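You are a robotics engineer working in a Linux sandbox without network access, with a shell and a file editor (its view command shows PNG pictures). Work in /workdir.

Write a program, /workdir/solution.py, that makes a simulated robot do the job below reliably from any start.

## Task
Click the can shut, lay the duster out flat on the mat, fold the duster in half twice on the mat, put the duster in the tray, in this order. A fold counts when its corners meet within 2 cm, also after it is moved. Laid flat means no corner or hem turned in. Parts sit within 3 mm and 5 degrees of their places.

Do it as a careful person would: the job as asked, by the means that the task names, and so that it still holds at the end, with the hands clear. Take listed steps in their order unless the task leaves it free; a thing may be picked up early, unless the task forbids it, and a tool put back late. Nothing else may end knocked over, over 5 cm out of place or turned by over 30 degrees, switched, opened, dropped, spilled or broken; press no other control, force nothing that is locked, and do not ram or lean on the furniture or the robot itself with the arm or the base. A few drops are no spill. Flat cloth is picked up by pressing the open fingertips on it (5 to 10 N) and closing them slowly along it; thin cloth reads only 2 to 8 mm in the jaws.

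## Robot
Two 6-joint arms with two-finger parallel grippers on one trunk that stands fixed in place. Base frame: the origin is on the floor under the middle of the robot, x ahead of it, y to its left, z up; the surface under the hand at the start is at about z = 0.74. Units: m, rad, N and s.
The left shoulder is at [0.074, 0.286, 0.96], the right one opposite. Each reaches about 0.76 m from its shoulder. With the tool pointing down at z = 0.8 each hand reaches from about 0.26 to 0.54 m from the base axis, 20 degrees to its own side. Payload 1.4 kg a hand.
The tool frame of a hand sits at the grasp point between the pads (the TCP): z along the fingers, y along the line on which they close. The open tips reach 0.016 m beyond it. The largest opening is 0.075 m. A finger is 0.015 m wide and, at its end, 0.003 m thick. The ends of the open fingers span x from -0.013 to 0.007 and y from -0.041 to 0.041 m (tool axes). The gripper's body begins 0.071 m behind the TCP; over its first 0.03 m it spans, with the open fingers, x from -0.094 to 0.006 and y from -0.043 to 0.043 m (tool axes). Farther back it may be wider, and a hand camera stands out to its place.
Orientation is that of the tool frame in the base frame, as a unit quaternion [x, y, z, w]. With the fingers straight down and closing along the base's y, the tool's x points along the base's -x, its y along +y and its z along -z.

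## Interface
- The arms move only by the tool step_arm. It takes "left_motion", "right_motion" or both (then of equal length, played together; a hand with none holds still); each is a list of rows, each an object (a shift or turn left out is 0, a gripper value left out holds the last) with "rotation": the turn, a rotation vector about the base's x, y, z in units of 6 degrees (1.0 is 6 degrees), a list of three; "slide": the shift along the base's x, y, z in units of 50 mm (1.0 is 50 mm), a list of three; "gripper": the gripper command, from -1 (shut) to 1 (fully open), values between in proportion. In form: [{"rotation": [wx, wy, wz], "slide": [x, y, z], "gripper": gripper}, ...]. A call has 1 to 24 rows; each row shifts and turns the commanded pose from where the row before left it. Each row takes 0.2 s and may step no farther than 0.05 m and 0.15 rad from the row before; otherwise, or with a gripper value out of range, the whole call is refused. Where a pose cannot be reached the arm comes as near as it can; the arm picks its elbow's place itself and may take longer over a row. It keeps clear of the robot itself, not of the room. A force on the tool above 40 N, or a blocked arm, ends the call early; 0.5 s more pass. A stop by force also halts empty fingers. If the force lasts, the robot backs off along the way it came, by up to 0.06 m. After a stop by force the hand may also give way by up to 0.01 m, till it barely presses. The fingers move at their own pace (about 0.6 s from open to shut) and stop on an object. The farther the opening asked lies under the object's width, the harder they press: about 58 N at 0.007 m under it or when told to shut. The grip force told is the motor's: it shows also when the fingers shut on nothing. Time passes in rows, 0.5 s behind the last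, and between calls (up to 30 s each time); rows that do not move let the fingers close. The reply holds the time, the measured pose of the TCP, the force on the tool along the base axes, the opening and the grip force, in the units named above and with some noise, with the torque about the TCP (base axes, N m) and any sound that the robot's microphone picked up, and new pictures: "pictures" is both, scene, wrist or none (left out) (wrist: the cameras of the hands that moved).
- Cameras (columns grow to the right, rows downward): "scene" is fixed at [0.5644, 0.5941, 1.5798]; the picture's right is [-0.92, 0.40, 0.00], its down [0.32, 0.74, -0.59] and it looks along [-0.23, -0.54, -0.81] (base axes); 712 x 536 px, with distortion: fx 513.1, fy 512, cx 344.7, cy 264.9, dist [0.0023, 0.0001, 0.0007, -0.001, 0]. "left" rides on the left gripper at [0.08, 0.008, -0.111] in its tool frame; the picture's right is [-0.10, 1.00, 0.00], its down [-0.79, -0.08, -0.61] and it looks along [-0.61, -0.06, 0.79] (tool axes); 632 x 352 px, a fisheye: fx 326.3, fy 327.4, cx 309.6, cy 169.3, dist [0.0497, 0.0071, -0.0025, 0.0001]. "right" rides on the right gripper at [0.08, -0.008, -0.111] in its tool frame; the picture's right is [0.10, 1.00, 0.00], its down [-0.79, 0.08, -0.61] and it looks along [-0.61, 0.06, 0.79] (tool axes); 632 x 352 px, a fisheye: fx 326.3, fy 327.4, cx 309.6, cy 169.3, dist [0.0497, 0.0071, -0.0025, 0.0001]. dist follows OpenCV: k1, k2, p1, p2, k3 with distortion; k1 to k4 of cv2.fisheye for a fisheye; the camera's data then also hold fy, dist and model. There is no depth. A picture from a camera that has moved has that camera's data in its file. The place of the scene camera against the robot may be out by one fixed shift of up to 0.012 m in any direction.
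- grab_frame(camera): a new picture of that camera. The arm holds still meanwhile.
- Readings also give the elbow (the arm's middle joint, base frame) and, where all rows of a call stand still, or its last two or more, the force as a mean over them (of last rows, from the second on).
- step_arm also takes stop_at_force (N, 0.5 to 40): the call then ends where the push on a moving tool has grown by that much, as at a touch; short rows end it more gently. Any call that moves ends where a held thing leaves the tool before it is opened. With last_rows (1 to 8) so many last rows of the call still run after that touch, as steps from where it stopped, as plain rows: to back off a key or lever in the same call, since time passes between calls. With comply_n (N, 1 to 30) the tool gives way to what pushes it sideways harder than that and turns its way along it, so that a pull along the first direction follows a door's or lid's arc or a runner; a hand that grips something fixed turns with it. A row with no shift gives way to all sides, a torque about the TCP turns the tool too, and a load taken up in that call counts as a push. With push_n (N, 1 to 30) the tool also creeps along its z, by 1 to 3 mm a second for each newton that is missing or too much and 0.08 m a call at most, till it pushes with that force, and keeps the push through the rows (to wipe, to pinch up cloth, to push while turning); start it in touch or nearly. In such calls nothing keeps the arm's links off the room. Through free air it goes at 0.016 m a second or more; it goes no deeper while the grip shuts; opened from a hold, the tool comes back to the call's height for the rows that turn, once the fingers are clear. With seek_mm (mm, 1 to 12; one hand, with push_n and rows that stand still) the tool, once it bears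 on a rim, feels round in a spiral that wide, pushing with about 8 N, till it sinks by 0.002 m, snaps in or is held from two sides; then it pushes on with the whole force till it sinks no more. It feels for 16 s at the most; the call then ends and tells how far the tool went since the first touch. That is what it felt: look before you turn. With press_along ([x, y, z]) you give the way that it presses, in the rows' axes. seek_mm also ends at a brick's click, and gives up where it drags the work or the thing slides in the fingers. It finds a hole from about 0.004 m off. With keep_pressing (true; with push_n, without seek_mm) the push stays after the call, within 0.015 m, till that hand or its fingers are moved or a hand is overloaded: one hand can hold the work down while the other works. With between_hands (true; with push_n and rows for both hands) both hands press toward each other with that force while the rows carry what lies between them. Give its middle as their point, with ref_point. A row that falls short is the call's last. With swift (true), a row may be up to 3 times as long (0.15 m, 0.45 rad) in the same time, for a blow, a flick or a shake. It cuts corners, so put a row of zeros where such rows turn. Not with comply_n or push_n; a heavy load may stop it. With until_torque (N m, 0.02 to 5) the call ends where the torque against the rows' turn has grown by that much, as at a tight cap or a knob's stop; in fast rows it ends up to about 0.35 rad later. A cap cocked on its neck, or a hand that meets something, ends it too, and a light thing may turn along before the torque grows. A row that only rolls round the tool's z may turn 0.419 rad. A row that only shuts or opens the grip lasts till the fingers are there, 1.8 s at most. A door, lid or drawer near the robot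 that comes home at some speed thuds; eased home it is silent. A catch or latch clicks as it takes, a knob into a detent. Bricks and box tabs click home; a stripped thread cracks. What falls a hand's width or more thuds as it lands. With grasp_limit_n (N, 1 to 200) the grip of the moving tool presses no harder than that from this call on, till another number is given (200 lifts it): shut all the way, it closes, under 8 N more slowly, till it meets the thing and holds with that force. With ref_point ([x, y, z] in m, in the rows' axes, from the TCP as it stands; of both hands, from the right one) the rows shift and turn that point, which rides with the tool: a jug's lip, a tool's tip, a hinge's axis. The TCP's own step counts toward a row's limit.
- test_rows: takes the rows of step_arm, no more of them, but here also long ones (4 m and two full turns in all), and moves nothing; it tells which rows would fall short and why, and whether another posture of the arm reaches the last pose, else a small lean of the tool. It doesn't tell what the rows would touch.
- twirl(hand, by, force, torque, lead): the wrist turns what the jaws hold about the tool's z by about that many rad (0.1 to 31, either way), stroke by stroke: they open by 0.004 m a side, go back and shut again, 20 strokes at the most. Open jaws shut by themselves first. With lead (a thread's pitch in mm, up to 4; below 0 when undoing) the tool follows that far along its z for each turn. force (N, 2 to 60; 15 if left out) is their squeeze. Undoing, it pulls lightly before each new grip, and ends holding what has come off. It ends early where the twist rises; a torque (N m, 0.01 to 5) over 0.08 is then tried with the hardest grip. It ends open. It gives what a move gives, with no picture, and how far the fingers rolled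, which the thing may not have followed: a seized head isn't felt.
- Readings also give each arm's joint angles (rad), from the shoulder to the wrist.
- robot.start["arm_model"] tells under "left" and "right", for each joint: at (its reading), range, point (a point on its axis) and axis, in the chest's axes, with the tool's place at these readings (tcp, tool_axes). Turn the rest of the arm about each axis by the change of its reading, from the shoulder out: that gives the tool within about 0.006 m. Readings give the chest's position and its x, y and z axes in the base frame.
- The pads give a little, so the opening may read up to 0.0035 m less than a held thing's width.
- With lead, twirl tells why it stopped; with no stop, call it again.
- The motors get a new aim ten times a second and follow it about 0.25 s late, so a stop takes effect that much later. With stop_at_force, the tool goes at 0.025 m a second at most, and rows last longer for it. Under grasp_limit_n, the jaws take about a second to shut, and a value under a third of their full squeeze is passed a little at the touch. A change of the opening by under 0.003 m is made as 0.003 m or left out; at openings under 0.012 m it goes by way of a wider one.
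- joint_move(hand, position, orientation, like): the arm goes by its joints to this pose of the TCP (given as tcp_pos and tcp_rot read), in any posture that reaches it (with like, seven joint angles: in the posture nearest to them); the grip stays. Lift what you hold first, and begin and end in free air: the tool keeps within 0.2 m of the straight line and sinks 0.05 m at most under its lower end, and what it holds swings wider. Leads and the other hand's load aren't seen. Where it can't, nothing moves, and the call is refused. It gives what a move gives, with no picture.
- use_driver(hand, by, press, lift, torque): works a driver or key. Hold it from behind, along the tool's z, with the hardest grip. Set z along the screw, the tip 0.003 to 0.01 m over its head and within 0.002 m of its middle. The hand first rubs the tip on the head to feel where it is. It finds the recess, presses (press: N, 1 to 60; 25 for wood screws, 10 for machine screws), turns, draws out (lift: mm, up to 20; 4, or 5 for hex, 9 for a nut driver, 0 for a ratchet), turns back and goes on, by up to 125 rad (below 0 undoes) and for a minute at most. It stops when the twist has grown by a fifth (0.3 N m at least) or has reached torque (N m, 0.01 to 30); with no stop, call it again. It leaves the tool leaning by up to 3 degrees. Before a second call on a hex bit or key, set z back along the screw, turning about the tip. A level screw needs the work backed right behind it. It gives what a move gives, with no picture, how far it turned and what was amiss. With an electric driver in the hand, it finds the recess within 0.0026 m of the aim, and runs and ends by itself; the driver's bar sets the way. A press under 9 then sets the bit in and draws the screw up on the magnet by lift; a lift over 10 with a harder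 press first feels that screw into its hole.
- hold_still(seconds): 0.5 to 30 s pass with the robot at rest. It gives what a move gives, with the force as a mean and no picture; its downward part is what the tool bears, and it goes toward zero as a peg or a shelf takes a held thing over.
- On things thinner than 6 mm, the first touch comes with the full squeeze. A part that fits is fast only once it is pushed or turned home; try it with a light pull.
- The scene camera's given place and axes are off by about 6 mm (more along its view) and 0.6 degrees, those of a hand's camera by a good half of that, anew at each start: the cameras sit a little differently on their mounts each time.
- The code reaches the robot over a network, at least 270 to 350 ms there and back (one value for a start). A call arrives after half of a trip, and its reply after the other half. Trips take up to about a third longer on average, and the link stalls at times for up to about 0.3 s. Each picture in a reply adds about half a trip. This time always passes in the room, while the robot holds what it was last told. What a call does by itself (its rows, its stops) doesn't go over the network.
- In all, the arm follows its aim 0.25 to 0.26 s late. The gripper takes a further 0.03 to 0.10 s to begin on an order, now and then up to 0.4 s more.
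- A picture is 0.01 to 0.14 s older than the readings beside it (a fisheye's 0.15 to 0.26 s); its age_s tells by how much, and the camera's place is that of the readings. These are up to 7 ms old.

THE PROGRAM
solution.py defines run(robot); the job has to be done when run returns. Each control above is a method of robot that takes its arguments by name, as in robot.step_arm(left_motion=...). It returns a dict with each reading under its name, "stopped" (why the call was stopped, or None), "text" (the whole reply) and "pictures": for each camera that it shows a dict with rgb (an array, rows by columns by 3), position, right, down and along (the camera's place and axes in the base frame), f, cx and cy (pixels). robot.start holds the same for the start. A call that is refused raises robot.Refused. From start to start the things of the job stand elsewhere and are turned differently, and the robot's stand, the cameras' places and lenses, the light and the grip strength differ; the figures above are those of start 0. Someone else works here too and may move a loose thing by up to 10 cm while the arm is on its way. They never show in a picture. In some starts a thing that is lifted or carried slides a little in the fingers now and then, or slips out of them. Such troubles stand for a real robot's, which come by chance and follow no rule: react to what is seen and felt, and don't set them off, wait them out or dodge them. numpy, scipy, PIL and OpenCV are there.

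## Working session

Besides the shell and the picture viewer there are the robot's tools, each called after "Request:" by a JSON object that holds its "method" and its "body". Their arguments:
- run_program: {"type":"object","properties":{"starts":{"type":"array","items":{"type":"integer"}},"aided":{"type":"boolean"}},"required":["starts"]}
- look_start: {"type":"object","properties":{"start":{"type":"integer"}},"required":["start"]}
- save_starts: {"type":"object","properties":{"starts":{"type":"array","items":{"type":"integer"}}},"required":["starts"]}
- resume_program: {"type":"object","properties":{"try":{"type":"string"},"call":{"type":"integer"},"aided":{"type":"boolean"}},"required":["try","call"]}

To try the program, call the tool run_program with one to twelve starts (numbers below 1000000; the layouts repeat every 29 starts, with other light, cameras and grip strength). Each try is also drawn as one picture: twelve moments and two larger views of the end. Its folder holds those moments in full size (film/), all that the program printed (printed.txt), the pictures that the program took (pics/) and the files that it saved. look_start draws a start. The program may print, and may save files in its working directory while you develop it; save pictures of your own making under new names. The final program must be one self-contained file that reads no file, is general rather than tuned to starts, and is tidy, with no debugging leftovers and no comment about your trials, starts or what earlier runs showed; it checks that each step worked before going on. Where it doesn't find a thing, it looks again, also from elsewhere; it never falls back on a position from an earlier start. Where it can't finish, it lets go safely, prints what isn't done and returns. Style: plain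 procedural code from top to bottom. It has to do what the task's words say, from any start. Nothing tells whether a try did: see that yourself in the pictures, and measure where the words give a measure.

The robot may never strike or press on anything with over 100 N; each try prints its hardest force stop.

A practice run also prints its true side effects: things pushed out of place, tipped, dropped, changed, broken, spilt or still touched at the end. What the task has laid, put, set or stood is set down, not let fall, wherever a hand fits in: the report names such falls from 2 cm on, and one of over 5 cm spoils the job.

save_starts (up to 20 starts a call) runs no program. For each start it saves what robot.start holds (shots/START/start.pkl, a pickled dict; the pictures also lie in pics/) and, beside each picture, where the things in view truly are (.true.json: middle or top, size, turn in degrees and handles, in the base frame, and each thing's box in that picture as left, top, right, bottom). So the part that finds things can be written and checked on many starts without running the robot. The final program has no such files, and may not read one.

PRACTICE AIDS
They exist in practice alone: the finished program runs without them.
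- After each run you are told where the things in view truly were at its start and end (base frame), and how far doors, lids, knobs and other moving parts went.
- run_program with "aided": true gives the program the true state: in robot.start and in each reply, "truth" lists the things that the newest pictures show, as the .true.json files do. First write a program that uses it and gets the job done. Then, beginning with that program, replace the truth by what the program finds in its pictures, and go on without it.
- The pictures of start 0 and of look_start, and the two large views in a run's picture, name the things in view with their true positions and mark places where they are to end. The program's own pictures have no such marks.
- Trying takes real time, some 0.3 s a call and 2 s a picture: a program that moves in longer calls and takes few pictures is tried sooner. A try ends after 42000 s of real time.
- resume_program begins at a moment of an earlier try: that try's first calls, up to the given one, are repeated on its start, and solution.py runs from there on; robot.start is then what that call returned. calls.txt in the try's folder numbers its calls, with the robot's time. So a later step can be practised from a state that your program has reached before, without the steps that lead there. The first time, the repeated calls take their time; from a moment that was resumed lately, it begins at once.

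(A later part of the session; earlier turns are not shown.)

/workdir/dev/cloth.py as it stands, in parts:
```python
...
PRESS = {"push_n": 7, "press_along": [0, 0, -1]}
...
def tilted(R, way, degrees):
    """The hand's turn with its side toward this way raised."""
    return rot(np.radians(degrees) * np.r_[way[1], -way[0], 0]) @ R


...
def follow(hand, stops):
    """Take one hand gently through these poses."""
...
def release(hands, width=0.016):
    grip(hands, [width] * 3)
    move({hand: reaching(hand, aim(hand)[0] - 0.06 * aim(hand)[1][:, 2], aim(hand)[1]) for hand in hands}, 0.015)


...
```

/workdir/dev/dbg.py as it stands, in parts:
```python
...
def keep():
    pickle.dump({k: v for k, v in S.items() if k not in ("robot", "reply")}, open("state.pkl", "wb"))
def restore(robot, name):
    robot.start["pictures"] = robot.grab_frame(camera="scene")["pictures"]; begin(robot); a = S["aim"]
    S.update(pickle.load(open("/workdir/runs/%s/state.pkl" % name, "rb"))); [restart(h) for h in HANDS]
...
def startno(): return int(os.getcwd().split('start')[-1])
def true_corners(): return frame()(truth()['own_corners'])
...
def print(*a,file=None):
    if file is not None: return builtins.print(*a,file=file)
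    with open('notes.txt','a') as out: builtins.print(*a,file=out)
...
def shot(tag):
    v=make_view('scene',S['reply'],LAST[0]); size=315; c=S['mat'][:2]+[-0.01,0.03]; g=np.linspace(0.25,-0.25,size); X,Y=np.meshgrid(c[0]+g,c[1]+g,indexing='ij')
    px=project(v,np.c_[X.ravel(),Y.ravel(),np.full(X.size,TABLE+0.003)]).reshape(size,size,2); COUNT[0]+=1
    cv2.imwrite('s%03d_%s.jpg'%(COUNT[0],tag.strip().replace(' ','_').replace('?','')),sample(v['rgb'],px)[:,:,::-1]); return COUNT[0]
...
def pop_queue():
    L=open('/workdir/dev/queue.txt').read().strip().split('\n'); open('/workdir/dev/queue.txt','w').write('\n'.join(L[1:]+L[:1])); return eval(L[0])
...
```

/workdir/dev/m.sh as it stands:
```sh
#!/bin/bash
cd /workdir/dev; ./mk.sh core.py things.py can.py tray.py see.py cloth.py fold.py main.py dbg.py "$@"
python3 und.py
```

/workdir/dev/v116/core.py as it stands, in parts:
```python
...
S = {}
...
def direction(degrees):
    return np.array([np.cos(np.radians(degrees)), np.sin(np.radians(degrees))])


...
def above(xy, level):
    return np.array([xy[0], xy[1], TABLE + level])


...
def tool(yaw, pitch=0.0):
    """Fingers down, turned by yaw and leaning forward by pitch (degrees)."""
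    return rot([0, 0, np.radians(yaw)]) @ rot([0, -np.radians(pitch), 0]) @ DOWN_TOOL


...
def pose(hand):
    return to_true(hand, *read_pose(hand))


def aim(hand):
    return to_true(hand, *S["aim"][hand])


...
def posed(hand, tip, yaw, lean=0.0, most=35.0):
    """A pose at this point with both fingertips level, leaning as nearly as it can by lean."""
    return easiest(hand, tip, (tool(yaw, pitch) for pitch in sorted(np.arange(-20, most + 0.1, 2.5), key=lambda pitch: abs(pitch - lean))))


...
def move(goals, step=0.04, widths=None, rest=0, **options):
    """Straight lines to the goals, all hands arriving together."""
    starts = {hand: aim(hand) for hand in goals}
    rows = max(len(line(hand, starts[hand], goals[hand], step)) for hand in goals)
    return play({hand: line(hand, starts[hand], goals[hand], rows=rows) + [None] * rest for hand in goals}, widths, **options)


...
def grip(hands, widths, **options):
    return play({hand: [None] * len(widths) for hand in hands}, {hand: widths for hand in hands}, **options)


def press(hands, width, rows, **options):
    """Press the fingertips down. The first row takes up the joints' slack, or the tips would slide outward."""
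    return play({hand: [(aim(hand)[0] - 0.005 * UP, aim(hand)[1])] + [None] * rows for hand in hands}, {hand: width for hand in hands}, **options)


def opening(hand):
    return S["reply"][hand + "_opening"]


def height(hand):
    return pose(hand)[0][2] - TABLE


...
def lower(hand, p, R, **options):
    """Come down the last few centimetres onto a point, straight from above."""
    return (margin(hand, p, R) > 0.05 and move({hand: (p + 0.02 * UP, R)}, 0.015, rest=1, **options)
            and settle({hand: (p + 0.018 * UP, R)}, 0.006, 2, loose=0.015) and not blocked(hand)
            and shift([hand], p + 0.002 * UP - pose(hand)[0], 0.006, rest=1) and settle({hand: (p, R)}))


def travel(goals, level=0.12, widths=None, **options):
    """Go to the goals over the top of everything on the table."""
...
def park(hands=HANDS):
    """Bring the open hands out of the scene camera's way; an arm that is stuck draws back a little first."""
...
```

```bash
cd /workdir/dev; cat dbg.py; cat see.py; cat things.py; cat ed.py; cat rel.py; cat n.sh; cat callat.sh
```

```text
import time, pickle, os
np.set_printoptions(precision=3, suppress=True, linewidth=170)
T0 = time.time()
def truth(name="duster"):
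    for cam in ("scene", "right", "left"):
        g = S["robot"].grab_frame(camera=cam); r = [t for t in g["truth"] if t["name"] == name]
        if cam == "scene": LAST[:] = [g["pictures"][cam]]
        if r: return r[0]
    return {"centre": None}
def frame():
    m = np.array([t for t in S["robot"].start["truth"] if t["name"] == "mat"][0]["top"]) if "off" not in S else None
    if m is not None: S["off"] = m
    return lambda p: np.r_[S["mat"][:2], 0] + (np.array(p) - S["off"] * [1, 1, 0]) @ rot([0, 0, S["mat"][2]]).T
def cloth(tag=""):
    t = truth(); c = frame()(t["own_corners"])
    d = [round(float(np.linalg.norm(c[i] - c[j])), 3) for i, j in [(0, 1), (1, 2), (2, 3), (3, 0), (0, 2), (1, 3)]]
    print("%.0f" % S["reply"]["time"], tag, c.round(3).tolist(), t["lies_open"], t["top_z"], d)
    return c
def show(tag, hands=HANDS):
    r = S["reply"]
    print("%.0f %s" % (r["time"], tag), *["%s p%s aim%s f%s o%.4f" % (h[0], pose(h)[0], aim(h)[0], r[h + "_wrist_force"], r[h + "_opening"]) for h in hands], (r["stopped"] or "")[24:90])
def keep():
    pickle.dump({k: v for k, v in S.items() if k not in ("robot", "reply")}, open("state.pkl", "wb"))
def restore(robot, name):
    robot.start["pictures"] = robot.grab_frame(camera="scene")["pictures"]; begin(robot); a = S["aim"]
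    S.update(pickle.load(open("/workdir/runs/%s/state.pkl" % name, "rb"))); [restart(h) for h in HANDS]
def both(x,yc,w,h,yaw=25,step=0.025,least=15,**o):
    move({hd: posed(hd,above((x,yc+w/2*SIDE[hd]),h),-yaw*SIDE[hd],least,65) for hd in HANDS},step,**o)
def note(tag):
    c = frame()(truth()["own_corners"]); 
    print("%.0f"%S["reply"]["time"], tag, (c*100).round(0).astype(int).tolist(), *["%s%s %.1f"%(h[0],(pose(h)[0]*100).round(0).astype(int).tolist(),opening(h)*1000) for h in HANDS if opening(h)<0.03])
    return c
def dists(c): return [round(length(c[i]-c[j])*100) for i,j in [(0,1),(1,2),(2,3),(3,0),(0,2),(1,3)]]
def startno(): return int(os.getcwd().split('start')[-1])
def true_corners(): return frame()(truth()['own_corners'])
def report(tag):
    t=truth(); c=frame()(t['own_corners']); print(tag,'open %.2f top %.3f'%(t['lies_open'],t['top_z']),dists(c)); return c,frame()(t['centre']),t['lies_open']
import sys
_play=play
def play(paths,widths=None,**o):
    ok=_play(paths,widths,**o); r=S['reply']; f=sys._getframe(1); names=[]
    while f and len(names)<3:
        if f.f_code.co_name not in ('move','shift','grip','<genexpr>'): names.append(f.f_code.co_name)
        f=f.f_back
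    with open('log.txt','a') as out:
        print('%.0f'%r['time'],'<'.join(names[:2]),*['%s %s d%s y%.0f p%.0f r%.1f f%s o%.1f'%(h[0],np.round((pose(h)[0]-TABLE*UP)*1000).astype(int),np.round((aim(h)[0]-pose(h)[0])*1000).astype(int),heading(pose(h)[1][:,1])-90,np.degrees(np.arcsin(-pose(h)[1][2,0])),np.degrees(np.arcsin(pose(h)[1][2,1])),np.round(r[h+'_wrist_force']).astype(int),opening(h)*1000) for h in paths],'STOP '+r['stopped'][:110] if r['stopped'] else '',r.get('heard') or '',*[l[:150] for l in r['text'].split('\n') if not l.startswith(('left_','right_','left joints','right joints','time','chest','stopped','heard')) and 'picture' not in l and l.strip()],file=out)
    return ok
def pairs(tag):
    t=truth(); c=frame()(t['own_corners']); print(tag,'open %.2f top %.3f'%(t['lies_open'],t['top_z']),((c-TABLE*UP)*1000).round().astype(int).tolist(),[round(length(c[i]-c[j])*1000) for i,j in [(0,1),(1,2),(2,3),(3,0),(0,2),(1,3)]]); return c
import builtins
def print(*a,file=None):
    if file is not None: return builtins.print(*a,file=file)
    with open('notes.txt','a') as out: builtins.print(*a,file=out)
LAST=[]; COUNT=[0]
def shot(tag):
    v=make_view('scene',S['reply'],LAST[0]); size=315; c=S['mat'][:2]+[-0.01,0.03]; g=np.linspace(0.25,-0.25,size); X,Y=np.meshgrid(c[0]+g,c[1]+g,indexing='ij')
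    px=project(v,np.c_[X.ravel(),Y.ravel(),np.full(X.size,TABLE+0.003)]).reshape(size,size,2); COUNT[0]+=1
    cv2.imwrite('s%03d_%s.jpg'%(COUNT[0],tag.strip().replace(' ','_').replace('?','')),sample(v['rgb'],px)[:,:,::-1]); return COUNT[0]
def report(tag):
    t=truth(); c=frame()(t['own_corners']); print('#%d'%shot('%s %.2f'%(tag,t['lies_open'])),tag.strip(),'%.2f'%t['lies_open'],dists(c),'z',np.round((c[:,2]-TABLE)*100).astype(int)); return c
def pairs(tag):
    t=truth(); c=frame()(t['own_corners']); print('#%d'%shot(tag),tag.strip(),'%.2f'%t['lies_open'],((c-TABLE*UP)*1000).round().astype(int).tolist(),sorted(round(length(c[i]-c[j])*1000) for i,j in [(0,1),(1,2),(2,3),(3,0),(0,2),(1,3)])); return c
def mark(tag):
    print('== %s t=%.0f'%(tag,S['reply']['time'])); keep()
def film(hand,tag):
    im=(S['reply'] if hand in S['reply'].get('pictures',{}) else S['robot'].grab_frame(camera=hand))['pictures'][hand]['rgb'][::-1,::-1,::-1]; COUNT[0]+=1; cv2.imwrite('w%03d_%s.jpg'%(COUNT[0],tag),im)
def pairs(tag):
    t=truth(); c=frame()(t['own_corners']); c=c[np.argsort(c[:,1])]
    print('#%d'%shot(tag),tag.strip(),'%.2f'%t['lies_open'],((c-TABLE*UP)*1000).round().astype(int).tolist(),[d for d in sorted(round(length(c[i]-c[j])*1000) for i,j in [(0,1),(1,2),(2,3),(3,0),(0,2),(1,3)]) if d<200][-2:]); return c
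def pop_queue():
    L=open('/workdir/dev/queue.txt').read().strip().split('\n'); open('/workdir/dev/queue.txt','w').write('\n'.join(L[1:]+L[:1])); return eval(L[0])
def peek(hand, tag, tip, inward):
    v = hover(hand, tip + 0.015 * direction(inward), posed(hand, above(tip, 0.06), inward)[1], 0.06, OPEN); c = pairs(tag + hand[0])
    pickle.dump(({k: x for k, x in v.items() if k != "log"}, {k: x for k, x in S.items() if k in ("error", "tip", "mat", "white", "tray")}, c, tip, inward), open("p%03d_%s.pkl" % (COUNT[0], tag), "wb"))
DBG=[]
def keep_view(v, hand, tag, tip, gap, inward, level):
    tag='tray' if level>0.01 else 'twice' if level>0.005 else 'once'; c = pairs(tag + hand[0]); print(' gap %.0f e%d'%(gap*1000,DBG[4] if DBG else -1))
    pickle.dump(({k: x for k, x in v.items() if k != "log"}, {k: x for k, x in S.items() if k in ("error", "tip", "mat", "white", "tray")}, c, tip, inward), open("p%03d_%s.pkl" % (COUNT[0], tag), "wb"))
_fold_once=fold_once
def fold_once(four):
    c=true_corners(); S['roles']=[int(np.argmin(np.linalg.norm(c[:,:2]-four[k]['point'],axis=1))) for k in (1,0,3,2)]; return _fold_once(four)
def pairs(tag):
    t=truth(); c=frame()(t['own_corners']); c=c[S.get('roles',np.argsort(c[:,2]))]
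    print('#%d'%shot(tag),tag.strip(),'%.2f'%t['lies_open'],((c-TABLE*UP)*1000).round().astype(int).tolist()); return c
def closeup(hand, c, tag):
    spot=c["point"]+0.02*direction(c["inward"]); yaw=heading(spot-shoulder(hand)[:2]); yaw+=np.clip(wrap(c["inward"]-yaw),-60,60)
    v=hover(hand, spot+0.02*direction(yaw), posed(hand, above(spot,0.08), yaw)[1], 0.07); t=true_corners(); k=np.argmin(np.linalg.norm(t[:,:2]-c["point"],axis=1))
    im=v["rgb"][...,::-1].copy(); u,w=project(v,t[k])[0]; cv2.circle(im,(int(u),int(w)),2,(0,0,255),-1); u,w=project(v,above(spot,0))[0]
    COUNT[0]+=1; cv2.imwrite("s%03d_%s.jpg"%(COUNT[0],tag),cv2.resize(cv2.getRectSubPix(im,(200,200),(float(u),float(w)))[::-1,::-1],(315,315)))
    print("#%d"%COUNT[0],tag,((t[k]-TABLE*UP)*1000).round(),"diag %.0f"%(length(t[k]-t[k-2])*1000))
def side_truth(v, hand, tag, tip, inward):
    c=true_corners()[S["roles"]]; c=c[:2] if hand=="right" else c[2:]; COUNT[0]+=1
    pickle.dump(({k: x for k, x in v.items() if k != "log"}, {k: x for k, x in S.items() if k in ("error", "tip", "mat", "white", "tray")}, c, tip, inward), open("p%03d_%s.pkl" % (COUNT[0], tag), "wb"))
    cv2.imwrite('w%03d_%s.jpg'%(COUNT[0],tag),v['rgb'][::-1,::-1,::-1]); return c.mean(0)[:2]


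# ---------------------------------------------------------------- seeing the duster

HEM = 0.297
STEP = 0.002


def covered(view):
    """The pixels that the robot itself fills."""
    log = view["log"]
    mask = tidy((np.ptp(log, axis=2) < 0.22) & (log.max(2) < 4.3), 5).astype(np.uint8)
    if view["name"] == "scene":
        return mask
    points = project(view, hand_points(*to_true(view["name"], view["pivot"], view["tool"]), view["opening"]))
    fingers = points[:30].reshape(5, 2, 3, 2)
    for part in (fingers[:, 0], fingers[:, 1], fingers[4]):
        cv2.fillConvexPoly(mask, cv2.convexHull(part.reshape(-1, 2).astype(np.int32)), 1)
    return cv2.dilate(mask, np.ones((9, 9), np.uint8))


def duster_borders(view, centre, half, level=0.003):
    """The outlines of the duster's visible parts, largest first: points anticlockwise in even steps, and which are not hidden."""
    cell = 0.0015 if half > 0.2 else 0.001
    grid, log, seen = overhead(view, centre, half, level, cell)
    hidden = ~seen | (overhead(dict(view, log=covered(view)), centre, half, level, cell)[1] > 0)
    hidden[[0, -1]] = hidden[:, [0, -1]] = True
    hidden = cv2.dilate(hidden.astype(np.uint8), np.ones((5, 5), np.uint8)) > 0
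    borders = []
    for part in blobs(tidy(colour(log, "yellow") & seen), 0.0005 / cell ** 2):
        columns, rows = max(cv2.findContours(part.astype(np.uint8), cv2.RETR_EXTERNAL, cv2.CHAIN_APPROX_NONE)[0], key=len)[:, 0].T
        points = sum(np.roll(grid[rows, columns], k, axis=0) for k in (-1, 0, 1)) / 3
        walked = np.r_[0, np.cumsum(np.linalg.norm(np.diff(points, axis=0), axis=1))]
        picks = np.searchsorted(walked, np.arange(0, walked[-1], STEP))
        if cv2.contourArea(points.astype(np.float32), True) < 0:
            picks = picks[::-1]
        borders.append((points[picks], ~hidden[rows, columns][picks]))
    return borders


def duster_border(view, centre, half, level=0.003):
    return (duster_borders(view, centre, half, level) or [(np.zeros((0, 2)), np.zeros(0, bool))])[0]


def hem_from(border, sure, start, way):
    """The straight stretch of outline that leaves a point: a point on it, its direction and its length."""
    found = border[start], unit(border[(start + 10 * way) % len(border)] - border[start]), 0.0
    for reach in (0.025, 0.04, 0.06, 0.08, 0.12, 0.16, 0.2, 0.25):
        picks = (start + way * np.arange(4, int(reach / STEP))) % len(border)
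        middle = border[picks].mean(0)
        along, across = np.linalg.svd(border[picks] - middle, full_matrices=False)[2]
        if not sure[picks].all() or np.abs((border[picks] - middle) @ across).max() > 0.002 + 0.025 * reach:
            break
        found = (middle, along * np.sign(along @ found[1]), reach) if reach < 0.1 else found[:2] + (reach,)
    return found


def corners_of(border, sure):
    """The outline's tips. Ways and hems are the directions and straight lengths to the right and left, seen from outside."""
    ahead, behind = np.roll(border, -10, axis=0) - border, np.roll(border, 10, axis=0) - border
    angles = np.degrees(np.arctan2(behind[:, 1], behind[:, 0]) - np.arctan2(ahead[:, 1], ahead[:, 0])) % 360
    sharpest = np.min([np.roll(angles, k) for k in range(-7, 8)], axis=0) if len(border) else angles
    corners = []
    for i in np.nonzero((angles == sharpest) & (angles < 140) & sure)[0]:
        (a, right, hem_a), (b, left, hem_b) = hem_from(border, sure, i, 1), hem_from(border, sure, i, -1)
        angle, tip = (heading(left) - heading(right)) % 360, border[i]
        if 60 < angle < 120 and min(hem_a, hem_b) > 0:
            tip = a + right * np.linalg.solve(np.c_[right, -left], b - a)[0]
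        blunt = np.linalg.norm(border - tip, axis=1).min()
        corners.append({"tip": tip, "point": border[i], "angle": angle, "inward": heading(right) + angle / 2, "ways": (right, left),
                        "hems": (hem_a, hem_b), "blunt": blunt, "clean": abs(angle - 90) < 15 and min(hem_a, hem_b) > 0.03 and blunt < 0.008})
    return corners


def corners_in(view, centre, half, level=0.003):
    return [corner for part in duster_borders(view, centre, half, level) for corner in corners_of(*part)]


def area_of(border):
    """An outline's area as a share of the whole duster's."""
    return cv2.contourArea(border.astype(np.float32)) / HEM ** 2 if len(border) else 0.0


def corner_at(border, sure, point, inward):
    """The corner at a point of an outline; where the outline is round, a blunt one stands in."""
    near = [c for c in corners_of(border, sure) if length(c["point"] - point) < 0.012 and abs(wrap(c["inward"] - inward)) < 50]
    blunt = {"tip": point, "point": point, "angle": 180, "inward": inward, "ways": (direction(inward - 45), direction(inward + 45)),
             "hems": (0, 0), "blunt": 0.02, "clean": False}
    return min(near, key=lambda c: length(c["point"] - point), default=blunt)


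def outermost(parts, outward, centre=(0, 0), reach=np.inf):
    """The visible corner that stands out farthest in a direction, within reach of a point, or None."""
    found = []
    for border, sure in parts:
        points = border[sure & (np.linalg.norm(border - centre, axis=1) < reach)]
        if len(points):
            found.append(corner_at(border, sure, points[np.argmax(points @ direction(outward))], outward + 180))
    return max(found, key=lambda c: c["point"] @ direction(outward), default=None)


def four_corners(border, face=0.0):
    """The outline's corners toward near right, far right, far left and near left, and the sides that end at them."""
    if not len(border):
        return None, np.zeros(4)
    four = [outermost([(border, np.ones(len(border), bool))], face + outward) for outward in (-135, -45, 45, 135)]
    return four, np.array([length(four[k]["tip"] - four[k - 1]["tip"]) for k in range(4)])


def beyond_mat(border):
    """How far an outline reaches over the mat's edge."""
    x, y, turn, a, b = S["mat"]
    return float((np.abs((border - [x, y]) @ rot([0, 0, turn])[:2, :2]) - [a, b]).max())


def layer_gap(view, near, inward, level):
    """At a folded corner: the tip that all layers' hems frame, and how far apart the layers' own tips lie. Edges show as fine shadows."""
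    grid, log, seen = overhead(view, near + 0.03 * direction(inward), 0.075, level, 0.0005)
    hems, lost = np.array([direction(inward - 45), direction(inward + 45)]), 0.04
    cloth = blobs(tidy(colour(log, "yellow") & seen), 8000)
    if not cloth:
        return near, lost
    shade = cv2.GaussianBlur(log[..., :2].mean(2), (0, 0), 1.3)
    slope = np.dstack([cv2.Sobel(shade, -1, 0, 1), cv2.Sobel(shade, -1, 1, 0)])
    slope /= np.median(np.linalg.norm(slope[cloth[0]], axis=1)) + 1e-6
    steep = np.linalg.norm(slope, axis=2)
    plain = cloth[0] & ~np.any(blobs((steep > 2.4) & (np.abs(slope @ direction(inward)) > 0.3 * steep), 70), axis=0)
    top = blobs(cv2.distanceTransform(plain.astype(np.uint8), cv2.DIST_L2, 5) > 10, 1000)

    def tip_of(mask, reach):
        inside = grid[mask] @ hems.T
        return inside[inside.sum(1) < inside.sum(1).min() + reach].min(0) @ hems

    tip = tip_of(cloth[0], 0.03)
    depth = (grid - tip) @ hems.T
    inner = (cv2.erode(cloth[0].astype(np.uint8), np.ones((21, 21), np.uint8)) > 0) & (depth.min(2) > 0.026) & (depth.sum(2) < 0.1)
    flap = (np.abs(slope[inner] @ direction(inward)) > 3.5).sum()
    DBG[:] = grid, log, top and top[0], ~plain, flap, [] #dbg
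    if not top or flap > 200:
        return tip, lost
    tips = [tip_of(top[0], 0.008) - 0.011 * direction(inward)]
    for k, short in enumerate(hems @ (tips[0] - tip)):
        if short > 0.007:
            tips.append(tip_of(cloth[0] & (depth[..., k] < short - 0.004), 0.004))
    DBG[5] = tips #dbg
    return tip, max(length(a - b) for a in tips for b in tips + [tip])


# ---------------------------------------------------------------- finding things

CAN = {"colour": "wax", "radius": 0.0255, "height": 0.038}
LID = {"colour": "greenish", "radius": 0.0285, "height": 0.012}
TRAY_SIDE, TRAY_HEIGHT = 0.225, 0.03


def ring_mean(image, inner, outer):
    steps = np.arange(-int(outer), int(outer) + 1)
    far = np.hypot(*np.meshgrid(steps, steps))
    kernel = ((far >= inner) & (far <= outer)).astype(np.float32)
    return cv2.filter2D(image.astype(np.float32), -1, kernel / kernel.sum())


def find_disc(view, disc, centre, reach, level=None):
    """The middle of a round top within reach of a point, and how much of its rim shows (0 to 1)."""
    cell = 0.002 if reach > 0.2 else 0.001 if reach > 0.03 else 0.0005
    level, place = level or disc["height"], camera_pose(view)[0]
    grid, log, seen = overhead(view, centre, reach + disc["radius"] + 0.02, level, cell)
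    log = cv2.GaussianBlur(log, (0, 0), 0.8)
    toward, drop = (place[:2] - centre[:2]) / cell, disc["height"] / (place[2] - TABLE - level + disc["height"])
    gx, gy = (cv2.Sobel(log, -1, *order) / (8000 * cell) for order in ((0, 1), (1, 0)))
    radius, score = disc["radius"] / cell, np.zeros(seen.shape, np.float32)
    for angle in range(0, 180, 6):
        c, s = direction(angle)
        edge = np.linalg.norm(c * gx + s * gy, axis=2) - np.linalg.norm(c * gy - s * gx, axis=2)
        edge = (np.clip(edge, 0, None) / (np.abs(edge) + 0.04) * seen).astype(np.float32)
        for spoke in (radius * direction(angle), -radius * direction(angle)):
            foot = reach < 0.03 and (toward - spoke) @ spoke > 0
            rims = [(spoke, 0.4), (spoke + drop * (toward - spoke), 0.6)] if foot else [(spoke, 1.0)]
            for (x, y), weight in rims:
                score += weight / 60 * cv2.warpAffine(edge, np.float32([[1, 0, -y], [0, 1, -x]]), edge.shape)
    paint = colour(log, disc["colour"]) & seen
    score *= (ring_mean(paint, 0, 0.85 * radius) > 0.45) & (np.linalg.norm(grid - centre[:2], axis=2) < reach)
    if disc is CAN:
        score *= 1 - ring_mean(paint, 1.15 * radius, 1.35 * radius)
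    best = np.unravel_index(score.argmax(), score.shape)
    near = np.clip(score - 0.85 * score[best], 0, None) * (np.linalg.norm(grid - grid[best], axis=2) < 0.005) + 1e-12
    return np.tensordot(near, grid, 2) / near.sum(), float(score[best])


def find_tray(view):
    """The tray's middle and turn, or None if the view does not show all of it."""
    cell, centre = 0.002, S["mat"][:2] + [0, 0.25]
    grid, foot, _ = overhead(view, centre, 0.36, 0.002, cell)
    _, rim, seen = overhead(view, centre, 0.36, TRAY_HEIGHT, cell)
    for part in blobs(tidy(colour(foot, "blue") & colour(rim, "blue") & seen), 0.01 / cell ** 2):
        middle, size, turn = cv2.minAreaRect(grid[part].astype(np.float32))
        if np.abs(np.array(size) - TRAY_SIDE).max() < 0.022:
            return np.array(middle), wrap(turn, 90)
    return None


def ring(centre, radius, top):
    return np.array([above(centre + radius * direction(a), top) for a in range(0, 360, 15)])


def clutter(view, centre, reach):
    """Posts on the coloured things that lie round a point."""
    grid, log, seen = overhead(view, centre, reach, 0.005, 0.003)
    mask = tidy((np.ptp(log, axis=2) > 0.45) & (log.max(2) > 4) & ~colour(log, "green") & seen, 2)
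    return np.c_[grid[mask], np.where(colour(log, "yellow")[mask], TABLE + 0.06, TABLE + 0.03)][::2]


def hand_view(hand):
    return views()[hand] if hand in S["reply"].get("pictures", {}) else picture_of(hand)


def viewpoint(xy, R, distance):
    return above(xy, 0.0) - distance * R[:, 2] + 0.5 * max(0, distance - 0.06) * R[:, 0]


def hover(hand, xy, R, distance, width=OPEN):
    """Look at a point from this far back along the fingers."""
    travel({hand: reaching(hand, viewpoint(xy, R, distance), R)}, 0.1, {hand: width}, pictures="wrist")
    return hand_view(hand)


def overlook(hand, xy, distance=0.26):
    """Look down on a point from high up, leaning no more than the arm needs."""
    turns = [tool(heading(xy - shoulder(hand)[:2]) + off, pitch) for pitch in range(0, 45, 5) for off in (0, -45, 45, -90, 90)]
    return hover(hand, xy, max(turns, key=lambda R: min(0.2, margin(hand, viewpoint(xy, R, distance), R))), distance)


def search(disc, hand):
    """Find a disc in the scene picture, or else by sweeping the hand's camera over the table."""
    centre = S["mat"][:2] + [0, -0.2]
    xy, score = find_disc(look(), disc, centre, 0.4)
    for spot in centre + [(-0.08, -0.05), (0.06, -0.05), (-0.08, -0.25), (0.0, 0.12)]:
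        if score > 0.35:
            break
        xy, score = find_disc(overlook(hand, spot, 0.2), disc, spot, 0.22)
    return xy if score > 0.35 else None


def search_tray():
    """Find the tray in the scene picture, or else from high above with the left hand's camera."""
    tray = find_tray(look())
    for dx, dy in ((0.0, 0.3), (-0.06, 0.25), (0.06, 0.35)):
        if tray is None:
            tray = find_tray(overlook("left", S["mat"][:2] + [dx, dy]))
    return tray


def tray_posts(middle, turn):
    along = np.linspace(-1, 1, 21)[:, None]
    return np.array([above(xy, TRAY_HEIGHT) for a in turn + np.arange(0, 360, 90)
                     for xy in middle + TRAY_SIDE / 2 * (direction(a) + along * direction(a + 90))])
import re
def sub(f,a,b,cnt=1):
    s=open(f).read(); assert a in s,(f,a); open(f,'w').write(s.replace(a,b,cnt))
def _find(s,name):
    m=re.search(r'^def %s\(.*?(?=\n\n\n(?:def |# ---)|\n*\Z)'%name,s,re.S|re.M); assert m,name; return m
def put(f,name,text):
    s=open(f).read(); m=_find(s,name); open(f,'w').write(s[:m.start()]+text.strip('\n')+s[m.end():])
def cut(f,name):
    s=open(f).read(); m=_find(s,name); open(f,'w').write(s[:m.start()-3]+s[m.end():]); return m.group(0)
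def after(f,name,text):
    s=open(f).read(); m=_find(s,name); open(f,'w').write(s[:m.end()]+'\n\n\n'+text.strip('\n')+s[m.end():])
import sys,glob,re,numpy as np
# rel.py RUN [starts]: corner offsets per stage, compact; order LR UR UL LL
for r in ['/workdir/runs/%s_start%s'%(sys.argv[1],s) for s in sys.argv[2:]] or sorted(glob.glob('/workdir/runs/%s_*'%sys.argv[1]),key=lambda r:int(r.split('start')[1])):
    out=[]
    for l in open(r+'/notes.txt'):
        m=re.match(r'#(\d+) (\w+) ([\d.]+) (\[\[.*\]\])',l); l=l.rstrip()
        if m and m.group(2) not in ('truly','lifted','coming','released'):
            c=np.array(eval(m.group(4))); f=lambda v:'%d,%d,%d'%tuple(v); t=m.group(2)
            if t=='oncer': out.append('R '+f(c[1]-c[0]))
            elif t=='hang': out.append('h%d,%d,%d'%tuple(c[1:,2]-c[0,2]))
            elif t=='oncel': out.append('L '+f(c[2]-c[3]))
            else:
                d=c[:,None]-c[None]; out.append('%s %d/%d'%(t[:5],np.linalg.norm(d[...,:2],axis=2).max(),np.linalg.norm(d,axis=2).max())+(' ('+' '.join(f(v) for v in c[1:]-c[0])+')' if t not in ('scooped','raised','rim','down','home') else ''))
        elif l.startswith(' gap'): out[-1]+=re.sub(r' \(.*\)| e0$','',l).replace('gap ','g')
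        elif l.startswith(' scoop'): out.append('o'+l.split()[-1])
        elif l.startswith(' middle'): out.append('m%s%s/%s'%(l.split()[1],l.split()[3],l.split()[5]))
        elif l.startswith(' ridge'): out.append(re.sub(' +',' ',l[7:].replace('surplus ','s').replace('got ','@').replace('in ','i')).replace('[ ','['))
        elif l.startswith(' behind') and float(l.split()[1])>0.3: out.append('BEHIND')
        elif l.startswith('== flat'): out.append('\n  '+l[3:].replace('True ',''))
        elif re.match('strip|square',l): out.append(l[:2]+str([round(float(x)*1000) for x in re.search(r'\[(.*?)\]',l).group(1).split()]).replace(' ',''))
        elif re.match(r'Not|The |{',l): out.append(l[:90] if l[0]=='{' else l[:15])
    print('---',r.split('start')[1],'|'.join(out))
#!/bin/bash
# n.sh RUN include-regex [starts]
r=$1; p=$2; shift; shift
for d in $( [ $# -gt 0 ] && for s in "$@"; do echo /workdir/runs/${r}_start$s; done || ls -dv /workdir/runs/${r}_*); do echo "--- ${d##*start}"; grep -E "$p" $d/notes.txt | sed -e 's/array//g; s/np.float64//g; s/, / /g; s/  */ /g; s/\[ /[/g; s/[()]//g' | tr '\n' '|'; echo; done
#!/bin/bash
awk -v t=$2 '$2>=t-3 && $2<=t+3' /workdir/runs/$1/calls.txt | tr '\n' ';'; echo
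```

```bash
cd /workdir/runs; for r in 117 118 119 120 121 122 123 124 125 126; do for d in ${r}_*; do echo "== $d"; cut -c1-200 $d/printed.txt | head -30; done; done
```

```text
== 117_start70
== 118_start70
== 119_start70
== 120_start70
== 121_start70
== 122_start70
== 123_start70
Traceback (most recent call last):
  File "solution.py", line 1897, in run
    print(fold_again()); four = square_corners(find_duster()[0]); corners_meet(four)
                                                                  ~~~~~~~~~~~~^^^^^^
  File "solution.py", line 1584, in corners_meet
    inward = heading(four[2]["tip"] - four[0]["tip"])
                     ~~~~^^^
TypeError: 'NoneType' object is not subscriptable
== 124_start70
== 125_start70
== 126_start70
```

```bash
cd /workdir/runs; for r in 117 118 119 120 121 122 123 124 125 126; do for d in ${r}_*; do echo "== $d"; cut -c1-230 $d/notes.txt | head -30; done; done
```

```text
== 117_start70
#1 start 0.51 [[344, -150, 2], [337, -148, 8], [340, 148, 1], [344, 148, 1]]
w 60 f 20 rows 12 lean 0 z 0.0 -> o 8.9
#3 after 0.49 [[317, -133, 2], [312, -123, 7], [335, 139, 2], [338, 138, 1]]
w 46 f 12 rows 3 lean 0 z 1.1 -> o 2.2
#5 after 0.49 [[313, -132, 1], [313, -132, 9], [336, 143, 2], [339, 142, 1]]
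w 75 f 7 rows 10 lean 0 z 0.6 -> o 3.7
#7 after 0.46 [[308, -122, 2], [306, -120, 8], [320, 110, 1], [341, 70, 1]]
== 118_start70
{'w': 0.05, 'f': 20, 'rows': 12, 'x': 0.055, 'y': 0.002}
#1 start 0.51 [[344, -150, 2], [337, -148, 8], [340, 148, 1], [344, 148, 1]]
at [-0.001  0.   ]
at [-0.    -0.001] 0.0022
#5 hang 0.19 [[395, -131, 2], [357, -2, 38], [367, 20, 34], [476, 107, 1]]
#8 laid 0.29 [[380, -128, 1], [350, -37, 9], [355, -33, 2], [485, 26, 1]]
#10 done 0.29 [[380, -129, 1], [349, -38, 9], [355, -34, 2], [485, 26, 1]]
== 119_start70
#1 start 0.51 [[344, -150, 2], [337, -148, 8], [340, 148, 1], [344, 148, 1]]
w 75 f 20 rows 12 lean 0 z -0.7 roll -0.2 -> o 3.7 True [ 13.  25. -30. -28.]
w 62 f 28 rows 12 lean 0 z -0.3 roll 0.1 -> o 3.3 True [-20. -19. -57. -54.]
w 75 f 10 rows 12 lean 0 z 0.2 roll -0.6 -> o 8.1 True [17.  6.  0.  0.]
w 62 f 20 rows 12 lean 0 z 1.2 roll -0.1 -> o 7.0 True [18. 25.  0.  0.]
w 50 f 20 rows 12 lean 0 z 3.7 roll -0.8 -> o 10.4 True [ 0.  0. -3. -4.]
w 60 f 12 rows 12 lean 0 z 0.2 roll -0.1 -> o 3.7 True [ 13. -14.   0.   0.]
#8 after 0.32 [[380, -35, 3], [373, 3, 2], [297, 131, 2], [300, 128, 1]]
== 120_start70
{'w': 0.075, 'f': 18, 'rows': 12, 'x': 0.055, 'y': 0.002}
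#1 start 0.51 [[344, -150, 2], [337, -148, 8], [340, 148, 1], [344, 148, 1]]
at [ 0.002 -0.002]
at [0.002 0.   ] 0.0026
#5 hang 0.09 [[369, -13, 38], [365, -14, 53], [358, 23, 52], [370, 6, 37]]
#8 laid 0.24 [[344, -36, 3], [338, -21, 12], [335, -5, 3], [350, -33, 1]]
#10 done 0.27 [[344, -36, 3], [338, -21, 12], [335, -5, 3], [351, -33, 1]]
== 121_start70
{'w': 0.075, 'seq': [(60, 26, 3), (45, 26, 3), (30, 26, 3), (15, 26, 3), (0, 26, 3)], 'x': 0.055, 'y': 0.002, 'tilt': 50}
#1 start 0.51 [[344, -150, 2], [337, -148, 8], [340, 148, 1], [344, 148, 1]]
60 26 o59.6 [ 8.  8. -8. -8.]  [-3.  2. 21.] [ 0.229 -0.6  ]
45 26 o45.9 [ 16.  17. -13. -12.]  [-2.  4. 26.] [0.024 0.647]
30 26 o40.3 [ 18.  19. -16. -16.] STOP [ 3. -2.  3.] [0.48  0.274]
15 26 o15.2 [ 14.  24. -32. -20.]  [-3.  4. 17.] [ 0.928 -2.028]
0 26 o3.0 [ 13.  24. -37. -21.]  [-3.  4. 24.] [ 1.346 -6.348]
#2 hang 0.08 [[370, -11, 14], [366, -14, 28], [357, 23, 29], [370, 8, 13]]
#6 done 0.27 [[352, -36, 4], [337, -16, 8], [342, -14, 5], [359, -33, 2]]
== 122_start70
{'w': 0.075, 'seq': [(65, 12, 2), (55, 12, 2), (45, 12, 2), (38, 12, 2), (20, -6, 3), (0, -6, 3)], 'x': 0.055, 'y': 0.002, 'tilt': 50}
#1 start 0.51 [[344, -150, 2], [337, -148, 8], [340, 148, 1], [344, 148, 1]]
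65 12 o63.3 [ 5.  6. -5. -5.]  [-1.  2. 13.] [ 0.63  -0.735]
55 12 o55.9 [  9.  10. -10. -10.]  [-4.  3. 13.] [ 1.339 -1.073]
45 12 o42.9 [ 13.  14. -15. -15.]  [-1.  3. 12.] [ 1.034 -0.752]
38 12 o35.9 [ 16.  17. -19. -19.]  [-2.  4. 12.] [ 1.037 -1.154]
z 0.00283287565342194
20 -6 o20.4 [ 19.  22. -19. -18.]  [ 2. -2. -0.] [ 2.008 -0.287]
z 0.0030443653823067907
0 -6 o3.3 [ 29.  31. -26. -26.]  [ 2. -2. -1.] [ 1.805 -0.39 ]
#2 hang 0.07 [[366, -12, 41], [358, -15, 46], [355, 16, 45], [361, 5, 42]]
#6 done 0.27 [[341, -25, 5], [336, -20, 12], [337, -16, 1], [342, -23, 2]]
== 123_start70
{'aside': 0.006}
strip? 0.475 [0.296 0.14  0.292 0.137] [(92, 7), (93, 3), (87, 1), (94, 3)]
#1 truly 0.51 [[344, -150, 2], [337, -148, 8], [340, 148, 1], [344, 148, 1]]
== once t=370
 ridge got 5 o2.6 in 37 surplus -10 [ 17  31 -23 -18]
 ridge got -2 o3.0 in 48 surplus -0 [ 23  27 -31 -22]
#4 hang 0.08 [[358, -6, 45], [353, -7, 61], [349, 26, 60], [359, 15, 44]]
True
square? 0.265 [0.19  0.145]
#5 truly 0.26 [[349, -45, 3], [338, -25, 10], [342, -8, 1], [352, -42, 1]]
== 124_start70
{'w': 0.075, 'seq': [(38, 12, 8), (0, -11, 6)], 'x': 0.055, 'y': 0.006, 'tilt': 50}
#1 start 0.51 [[344, -150, 2], [337, -148, 8], [340, 148, 1], [344, 148, 1]]
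38 12 o35.9 [ 18.  19. -18. -18.]  [-4.  3. 12.] [ 0.646 -0.121]
z 0.0056761482044179745
0 -11 o3.7 [ 34.  37. -22. -22.]  [ 2. -2. -0.] [2.194 0.499]
#2 hang 0.07 [[363, -9, 43], [354, -12, 50], [351, 17, 49], [360, 6, 44]]
#6 done 0.24 [[350, -21, 3], [332, -10, 4], [345, 9, 1], [356, -17, 1]]
== 125_start70
{'w': 0.075, 'seq': [(38, 12, 8), (0, -10, 6)], 'x': 0.066, 'y': 0.006, 'path': [[(-0.16, 0.165, 35)], [(-0.15, 0.145, 35), (-0.07, 0.12, 40)], [(-0.01, 0.09, 45)], [(0.045, 0.045, 50), (0.09, 0.012, 50)]]}
#1 start 0.51 [[344, -150, 2], [337, -148, 8], [340, 148, 1], [344, 148, 1]]
38 12 o38.1 [ 15.  17. -15. -15.]  [-1.  2. 13.] [0.584 0.443]
z 0.004945217393573231
0 -10 o3.3 [ 30.  32. -21. -21.]  [ 1.  0. -0.] [ 2.433 -0.145]
#3 hang 0.07 [[342, -3, 30], [334, -2, 38], [343, 32, 34], [344, 18, 30]]
#9 done 0.27 [[342, -31, 5], [334, -22, 11], [331, -16, 6], [344, -29, 3]]
== 126_start70
{'w': 0.075, 'seq': [(38, 12, 8), (0, -10, 6)], 'x': 0.057, 'y': 0.0, 'path': [('A', 0, 0), ('B', 0, 0), ('C', 0, 0), ('D', 0, 0), ('B', 20, 0), ('B', 0, 15), ('B', 0, 0)]}
#1 start 0.51 [[344, -150, 2], [337, -148, 8], [340, 148, 1], [344, 148, 1]]
38 12 o38.5 [  9.  15. -14. -14.]  [ 0. -0. 14.] [-1.023  2.227]
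z 0.003446460096703907
0 -10 o2.6 [ 15.  30. -26. -15.]  [-2. -0.  0.] [2.159 2.226]
hang 39/41 0,0,16 3,38,13 6,22,-1
A0_0 32/33 -9,19,10 -16,28,4 2,2,-3
B0_0 25/25 -12,20,4 9,17,-1 5,1,-1
C0_0 28/28 -11,19,3 12,25,-1 5,3,-1
D0_0 27/27 -3,17,6 21,16,-2 6,3,-2
B20_0 20/20 -5,13,5 0,19,-4 1,5,-4
B0_15 24/24 -11,18,3 12,18,-2 3,3,-2
B0_0 43/43 -14,21,4 28,17,-2 3,3,-2
done 43/43 -13,21,4 29,17,-2 3,3,-2
```

```bash
cd /workdir/dev; cat > e58.py <<'E'
LIMIT=9999
def setup(): pass
def run(robot):
    V=pop_queue(); restore(robot, "%s_start%d" % (V.get("run","112"),startno())); print(V)
    c=true_corners()[S["roles"]]; hand="left"; width=0.075
    xy=(c[0,:2]+c[3,:2])/2+[V["x"],V.get("y",0)]; R=posed(hand, above(xy,0), 0)[1]
    travel({hand: (above(xy, 0.04), R)}, 0.08, {hand: width})
    lower(hand, above(xy, 0.009), R, widths={hand: width})
    press([hand], width, 6, **dict(PRESS,push_n=V["seq"][0][1]))
    for to,f,rows in V["seq"]:
        if f<=0: move({hand:(above(aim(hand)[0],-f/1000),aim(hand)[1])},0.012,rest=2); print("z %.1f"%(height(hand)*1000),((true_corners()[S["roles"]]-c)[:,1]*1000).round())
        ok=grip([hand], np.linspace(width,to/1000,rows+1)[1:], **(dict(PRESS,push_n=f) if f>0 else {})); width=to/1000
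        print(to,f,"o%.1f"%(opening(hand)*1000),((true_corners()[S["roles"]]-c)[:,1]*1000).round(),"" if ok else "STOP")
    way=direction(90)
    def go(stops,yaw=0,lean=0): follow(hand,[(above(xy+a*way,l),tilted(tool(yaw,lean*l/0.165),direction(90+yaw),-t)) for a,l,t in stops])
    def rel(tag):
        c=true_corners()[S["roles"]]*1000; shot(tag); d=c[:,None]-c[None]; print(tag,"%d/%d"%(np.linalg.norm(d[...,:2],axis=2).max(),np.linalg.norm(d,axis=2).max()),*["%d,%d,%d"%tuple(v) for v in c[1:]-c[0]],"@",(c[0]-pose(hand)[0]*1000).round())
    P={"A":[(-0.16,0.165,35),(-0.15,0.145,35),(-0.07,0.12,40),(-0.01,0.09,45),(0.045,0.045,50),(0.09,0.012,50)],
       "B":[(-0.16,0.165,35),(-0.15,0.14,35),(-0.09,0.115,40),(-0.03,0.07,45),(0.02,0.03,50),(0.1,0.012,50)],
       "E":[(-0.22,0.19,35),(-0.21,0.165,35),(-0.14,0.125,40),(-0.08,0.07,45),(-0.03,0.03,50),(0.09,0.012,50)],
       "F":[(-0.16,0.19,35),(-0.15,0.165,35),(-0.08,0.125,40),(-0.02,0.07,45),(0.03,0.03,50),(0.09,0.012,50)]}
    go([(0,0.19,15)]); rel("hang")
    for k,(name,yaw,lean) in enumerate(V["path"]):
        if k: go([(0.05,0.08,30),(0,0.19,15)],yaw)
        go(P[name],yaw,lean); rel("%s%d_%d"%(name,yaw,lean))
    release([hand],0.016); park([hand]); rel("done"); keep()
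E
cat > queue.txt <<'E'
dict(seq=[(36,12,8),(0,-17,6)],x=0.09,path=[("E",35,0),("F",35,0),("E",20,0)])
dict(seq=[(36,12,8),(0,-17,6)],x=0.06,path=[("E",25,0),("F",25,0),("E",10,0)])
E
./m.sh e58.py
```

```text
dups ['play', 'fold_once', 'run', 'report', 'pairs']
shadow cloth in layer_gap
undefined V in take_middle
undefined take_middle {'V'}
undefined run {'refusal'}
```

Request:
{"method": "resume_program", "body": {"try": "112_start70", "call": 166, "aided": true}}

```text
start 70: the program ran to its end; ended at 439 s after 31 calls; force stops 0; side effects: none; picture: runs/127_start70/film.png
truly, at the start (base frame, m): wax can middle [0.394, -0.357, 0.759], turned -124.0 degrees; wax can lid middle [0.324, -0.249, 0.746], turned -170.0 degrees; duster middle [0.512, -0.221, 0.758], its own corners [[0.452, -0.207, 0.741], [0.44, -0.294, 0.755], [0.557, -0.184, 0.743], [0.491, -0.111, 0.744]], 25% lying open; mat top [0.46, 0.005, 0.74], turned -90.0 degrees; tray top [0.453, 0.266, 0.744], turned -116.0 degrees; crayon middle [0.372, -0.461, 0.748], turned -20.0 degrees; tray middle [0.453, 0.266, 0.755], turned -116.0 degrees
truly, at the end (base frame, m): wax can middle [0.393, -0.356, 0.759], turned -123.0 degrees; wax can lid middle [0.393, -0.356, 0.777], turned -158.0 degrees; duster middle [0.428, 0.029, 0.747], its own corners [[0.374, -0.054, 0.744], [0.392, -0.063, 0.747], [0.418, -0.071, 0.745], [0.406, -0.065, 0.741]], 27% lying open; mat top [0.46, 0.005, 0.74], turned -90.0 degrees; tray top [0.461, 0.325, 0.744], turned -91.0 degrees; crayon middle [0.372, -0.461, 0.748], turned -20.0 degrees; tray middle [0.461, 0.325, 0.755], turned -91.0 degrees
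```

Request:
{"method": "resume_program", "body": {"try": "112_start70", "call": 166, "aided": true}}

```text
start 70: the program ran to its end; ended at 438 s after 31 calls; force stops 0; side effects: none; picture: runs/128_start70/film.png
truly, at the start (base frame, m): wax can middle [0.394, -0.357, 0.759], turned -124.0 degrees; wax can lid middle [0.324, -0.249, 0.746], turned -170.0 degrees; duster middle [0.512, -0.221, 0.758], its own corners [[0.452, -0.207, 0.741], [0.44, -0.294, 0.755], [0.557, -0.184, 0.743], [0.491, -0.111, 0.744]], 25% lying open; mat top [0.46, 0.005, 0.74], turned -90.0 degrees; tray top [0.453, 0.266, 0.744], turned -116.0 degrees; crayon middle [0.372, -0.461, 0.748], turned -20.0 degrees; tray middle [0.453, 0.266, 0.755], turned -116.0 degrees
truly, at the end (base frame, m): wax can middle [0.393, -0.356, 0.759], turned -123.0 degrees; wax can lid middle [0.393, -0.356, 0.777], turned -158.0 degrees; duster middle [0.417, -0.011, 0.752], its own corners [[0.344, -0.049, 0.743], [0.343, -0.05, 0.75], [0.476, -0.102, 0.741], [0.427, -0.036, 0.741]], 31% lying open; mat top [0.46, 0.005, 0.74], turned -90.0 degrees; tray top [0.461, 0.325, 0.744], turned -91.0 degrees; crayon middle [0.372, -0.461, 0.748], turned -20.0 degrees; tray middle [0.461, 0.325, 0.755], turned -91.0 degrees
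```

```bash
cd /workdir/runs; cat 127_*/notes.txt 128_*/notes.txt; cat ../dev/sh.py
```

```text
{'seq': [(36, 12, 8), (0, -17, 6)], 'x': 0.09, 'path': [('E', 35, 0), ('F', 35, 0), ('E', 20, 0)]}
36 12 o35.5 [ 5.  5. -8. -9.] 
z 5.3 [ 5.  5. -8. -9.]
0 -17 o3.3 [  9.   9. -15. -16.] 
hang 46/47 -27,-8,13 4,25,5 3,17,3 @ [ -43.  -11. -154.]
E35_0 32/33 -21,4,-6 -31,5,-9 -16,7,-7 @ [  10. -161.   -0.]
F35_0 58/58 -24,2,1 -56,12,1 -10,4,-4 @ [  23. -161.   -9.]
E20_0 47/47 -24,7,1 -43,17,-2 -11,5,-5 @ [  -9. -163.   -6.]
done 47/47 -25,8,2 -43,17,-1 -11,6,-4 @ [ 204. -487. -230.]
{'seq': [(36, 12, 8), (0, -17, 6)], 'x': 0.06, 'path': [('E', 25, 0), ('F', 25, 0), ('E', 10, 0)]}
36 12 o36.3 [-10.   4. -19. -19.] 
z 8.1 [-10.   4. -19. -19.]
0 -17 o1.9 [-11.  19. -18. -18.] 
hang 283/283 -43,149,43 -28,149,38 69,274,0 @ [ -18. -146. -186.]
E25_0 145/147 -120,81,23 -120,79,13 -62,103,0 @ [  82. -224.  -11.]
F25_0 147/147 -138,22,18 -145,21,7 -53,80,1 @ [  92. -160.  -13.]
E10_0 142/143 -132,52,9 -131,53,2 -48,66,0 @ [  75. -194.  -13.]
done 142/143 -132,52,9 -131,53,2 -48,66,0 @ [ 262. -517. -234.]
import sys,glob,cv2,numpy as np,os,re
# sh.py cols run regex [starts...] : the saved overhead shots
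cols=int(sys.argv[1]); W=1260//cols; ims=[]
for r in ['/workdir/runs/%s_start%s'%(sys.argv[2],s) for s in sys.argv[4:]] or sorted(glob.glob('/workdir/runs/%s_*'%sys.argv[2]),key=lambda r:int(r.split('start')[1])):
    for f in sorted(glob.glob(r+'/s*.jpg')):
        b=os.path.basename(f)[1:-4]
        if re.search(sys.argv[3],b):
            im=cv2.resize(cv2.imread(f),(W,W),interpolation=cv2.INTER_AREA); t=r.split('start')[1]+':'+b.lstrip('0')
            cv2.putText(im,t,(2,11),0,.4,(0,0,0),3); cv2.putText(im,t,(2,11),0,.4,(255,255,255),1); ims.append(im)
print(len(ims))
while len(ims)%cols: ims.append(0*ims[0])
cv2.imwrite('/workdir/tmp/a.png',np.vstack([np.hstack(ims[i:i+cols]) for i in range(0,len(ims),cols)]))
```

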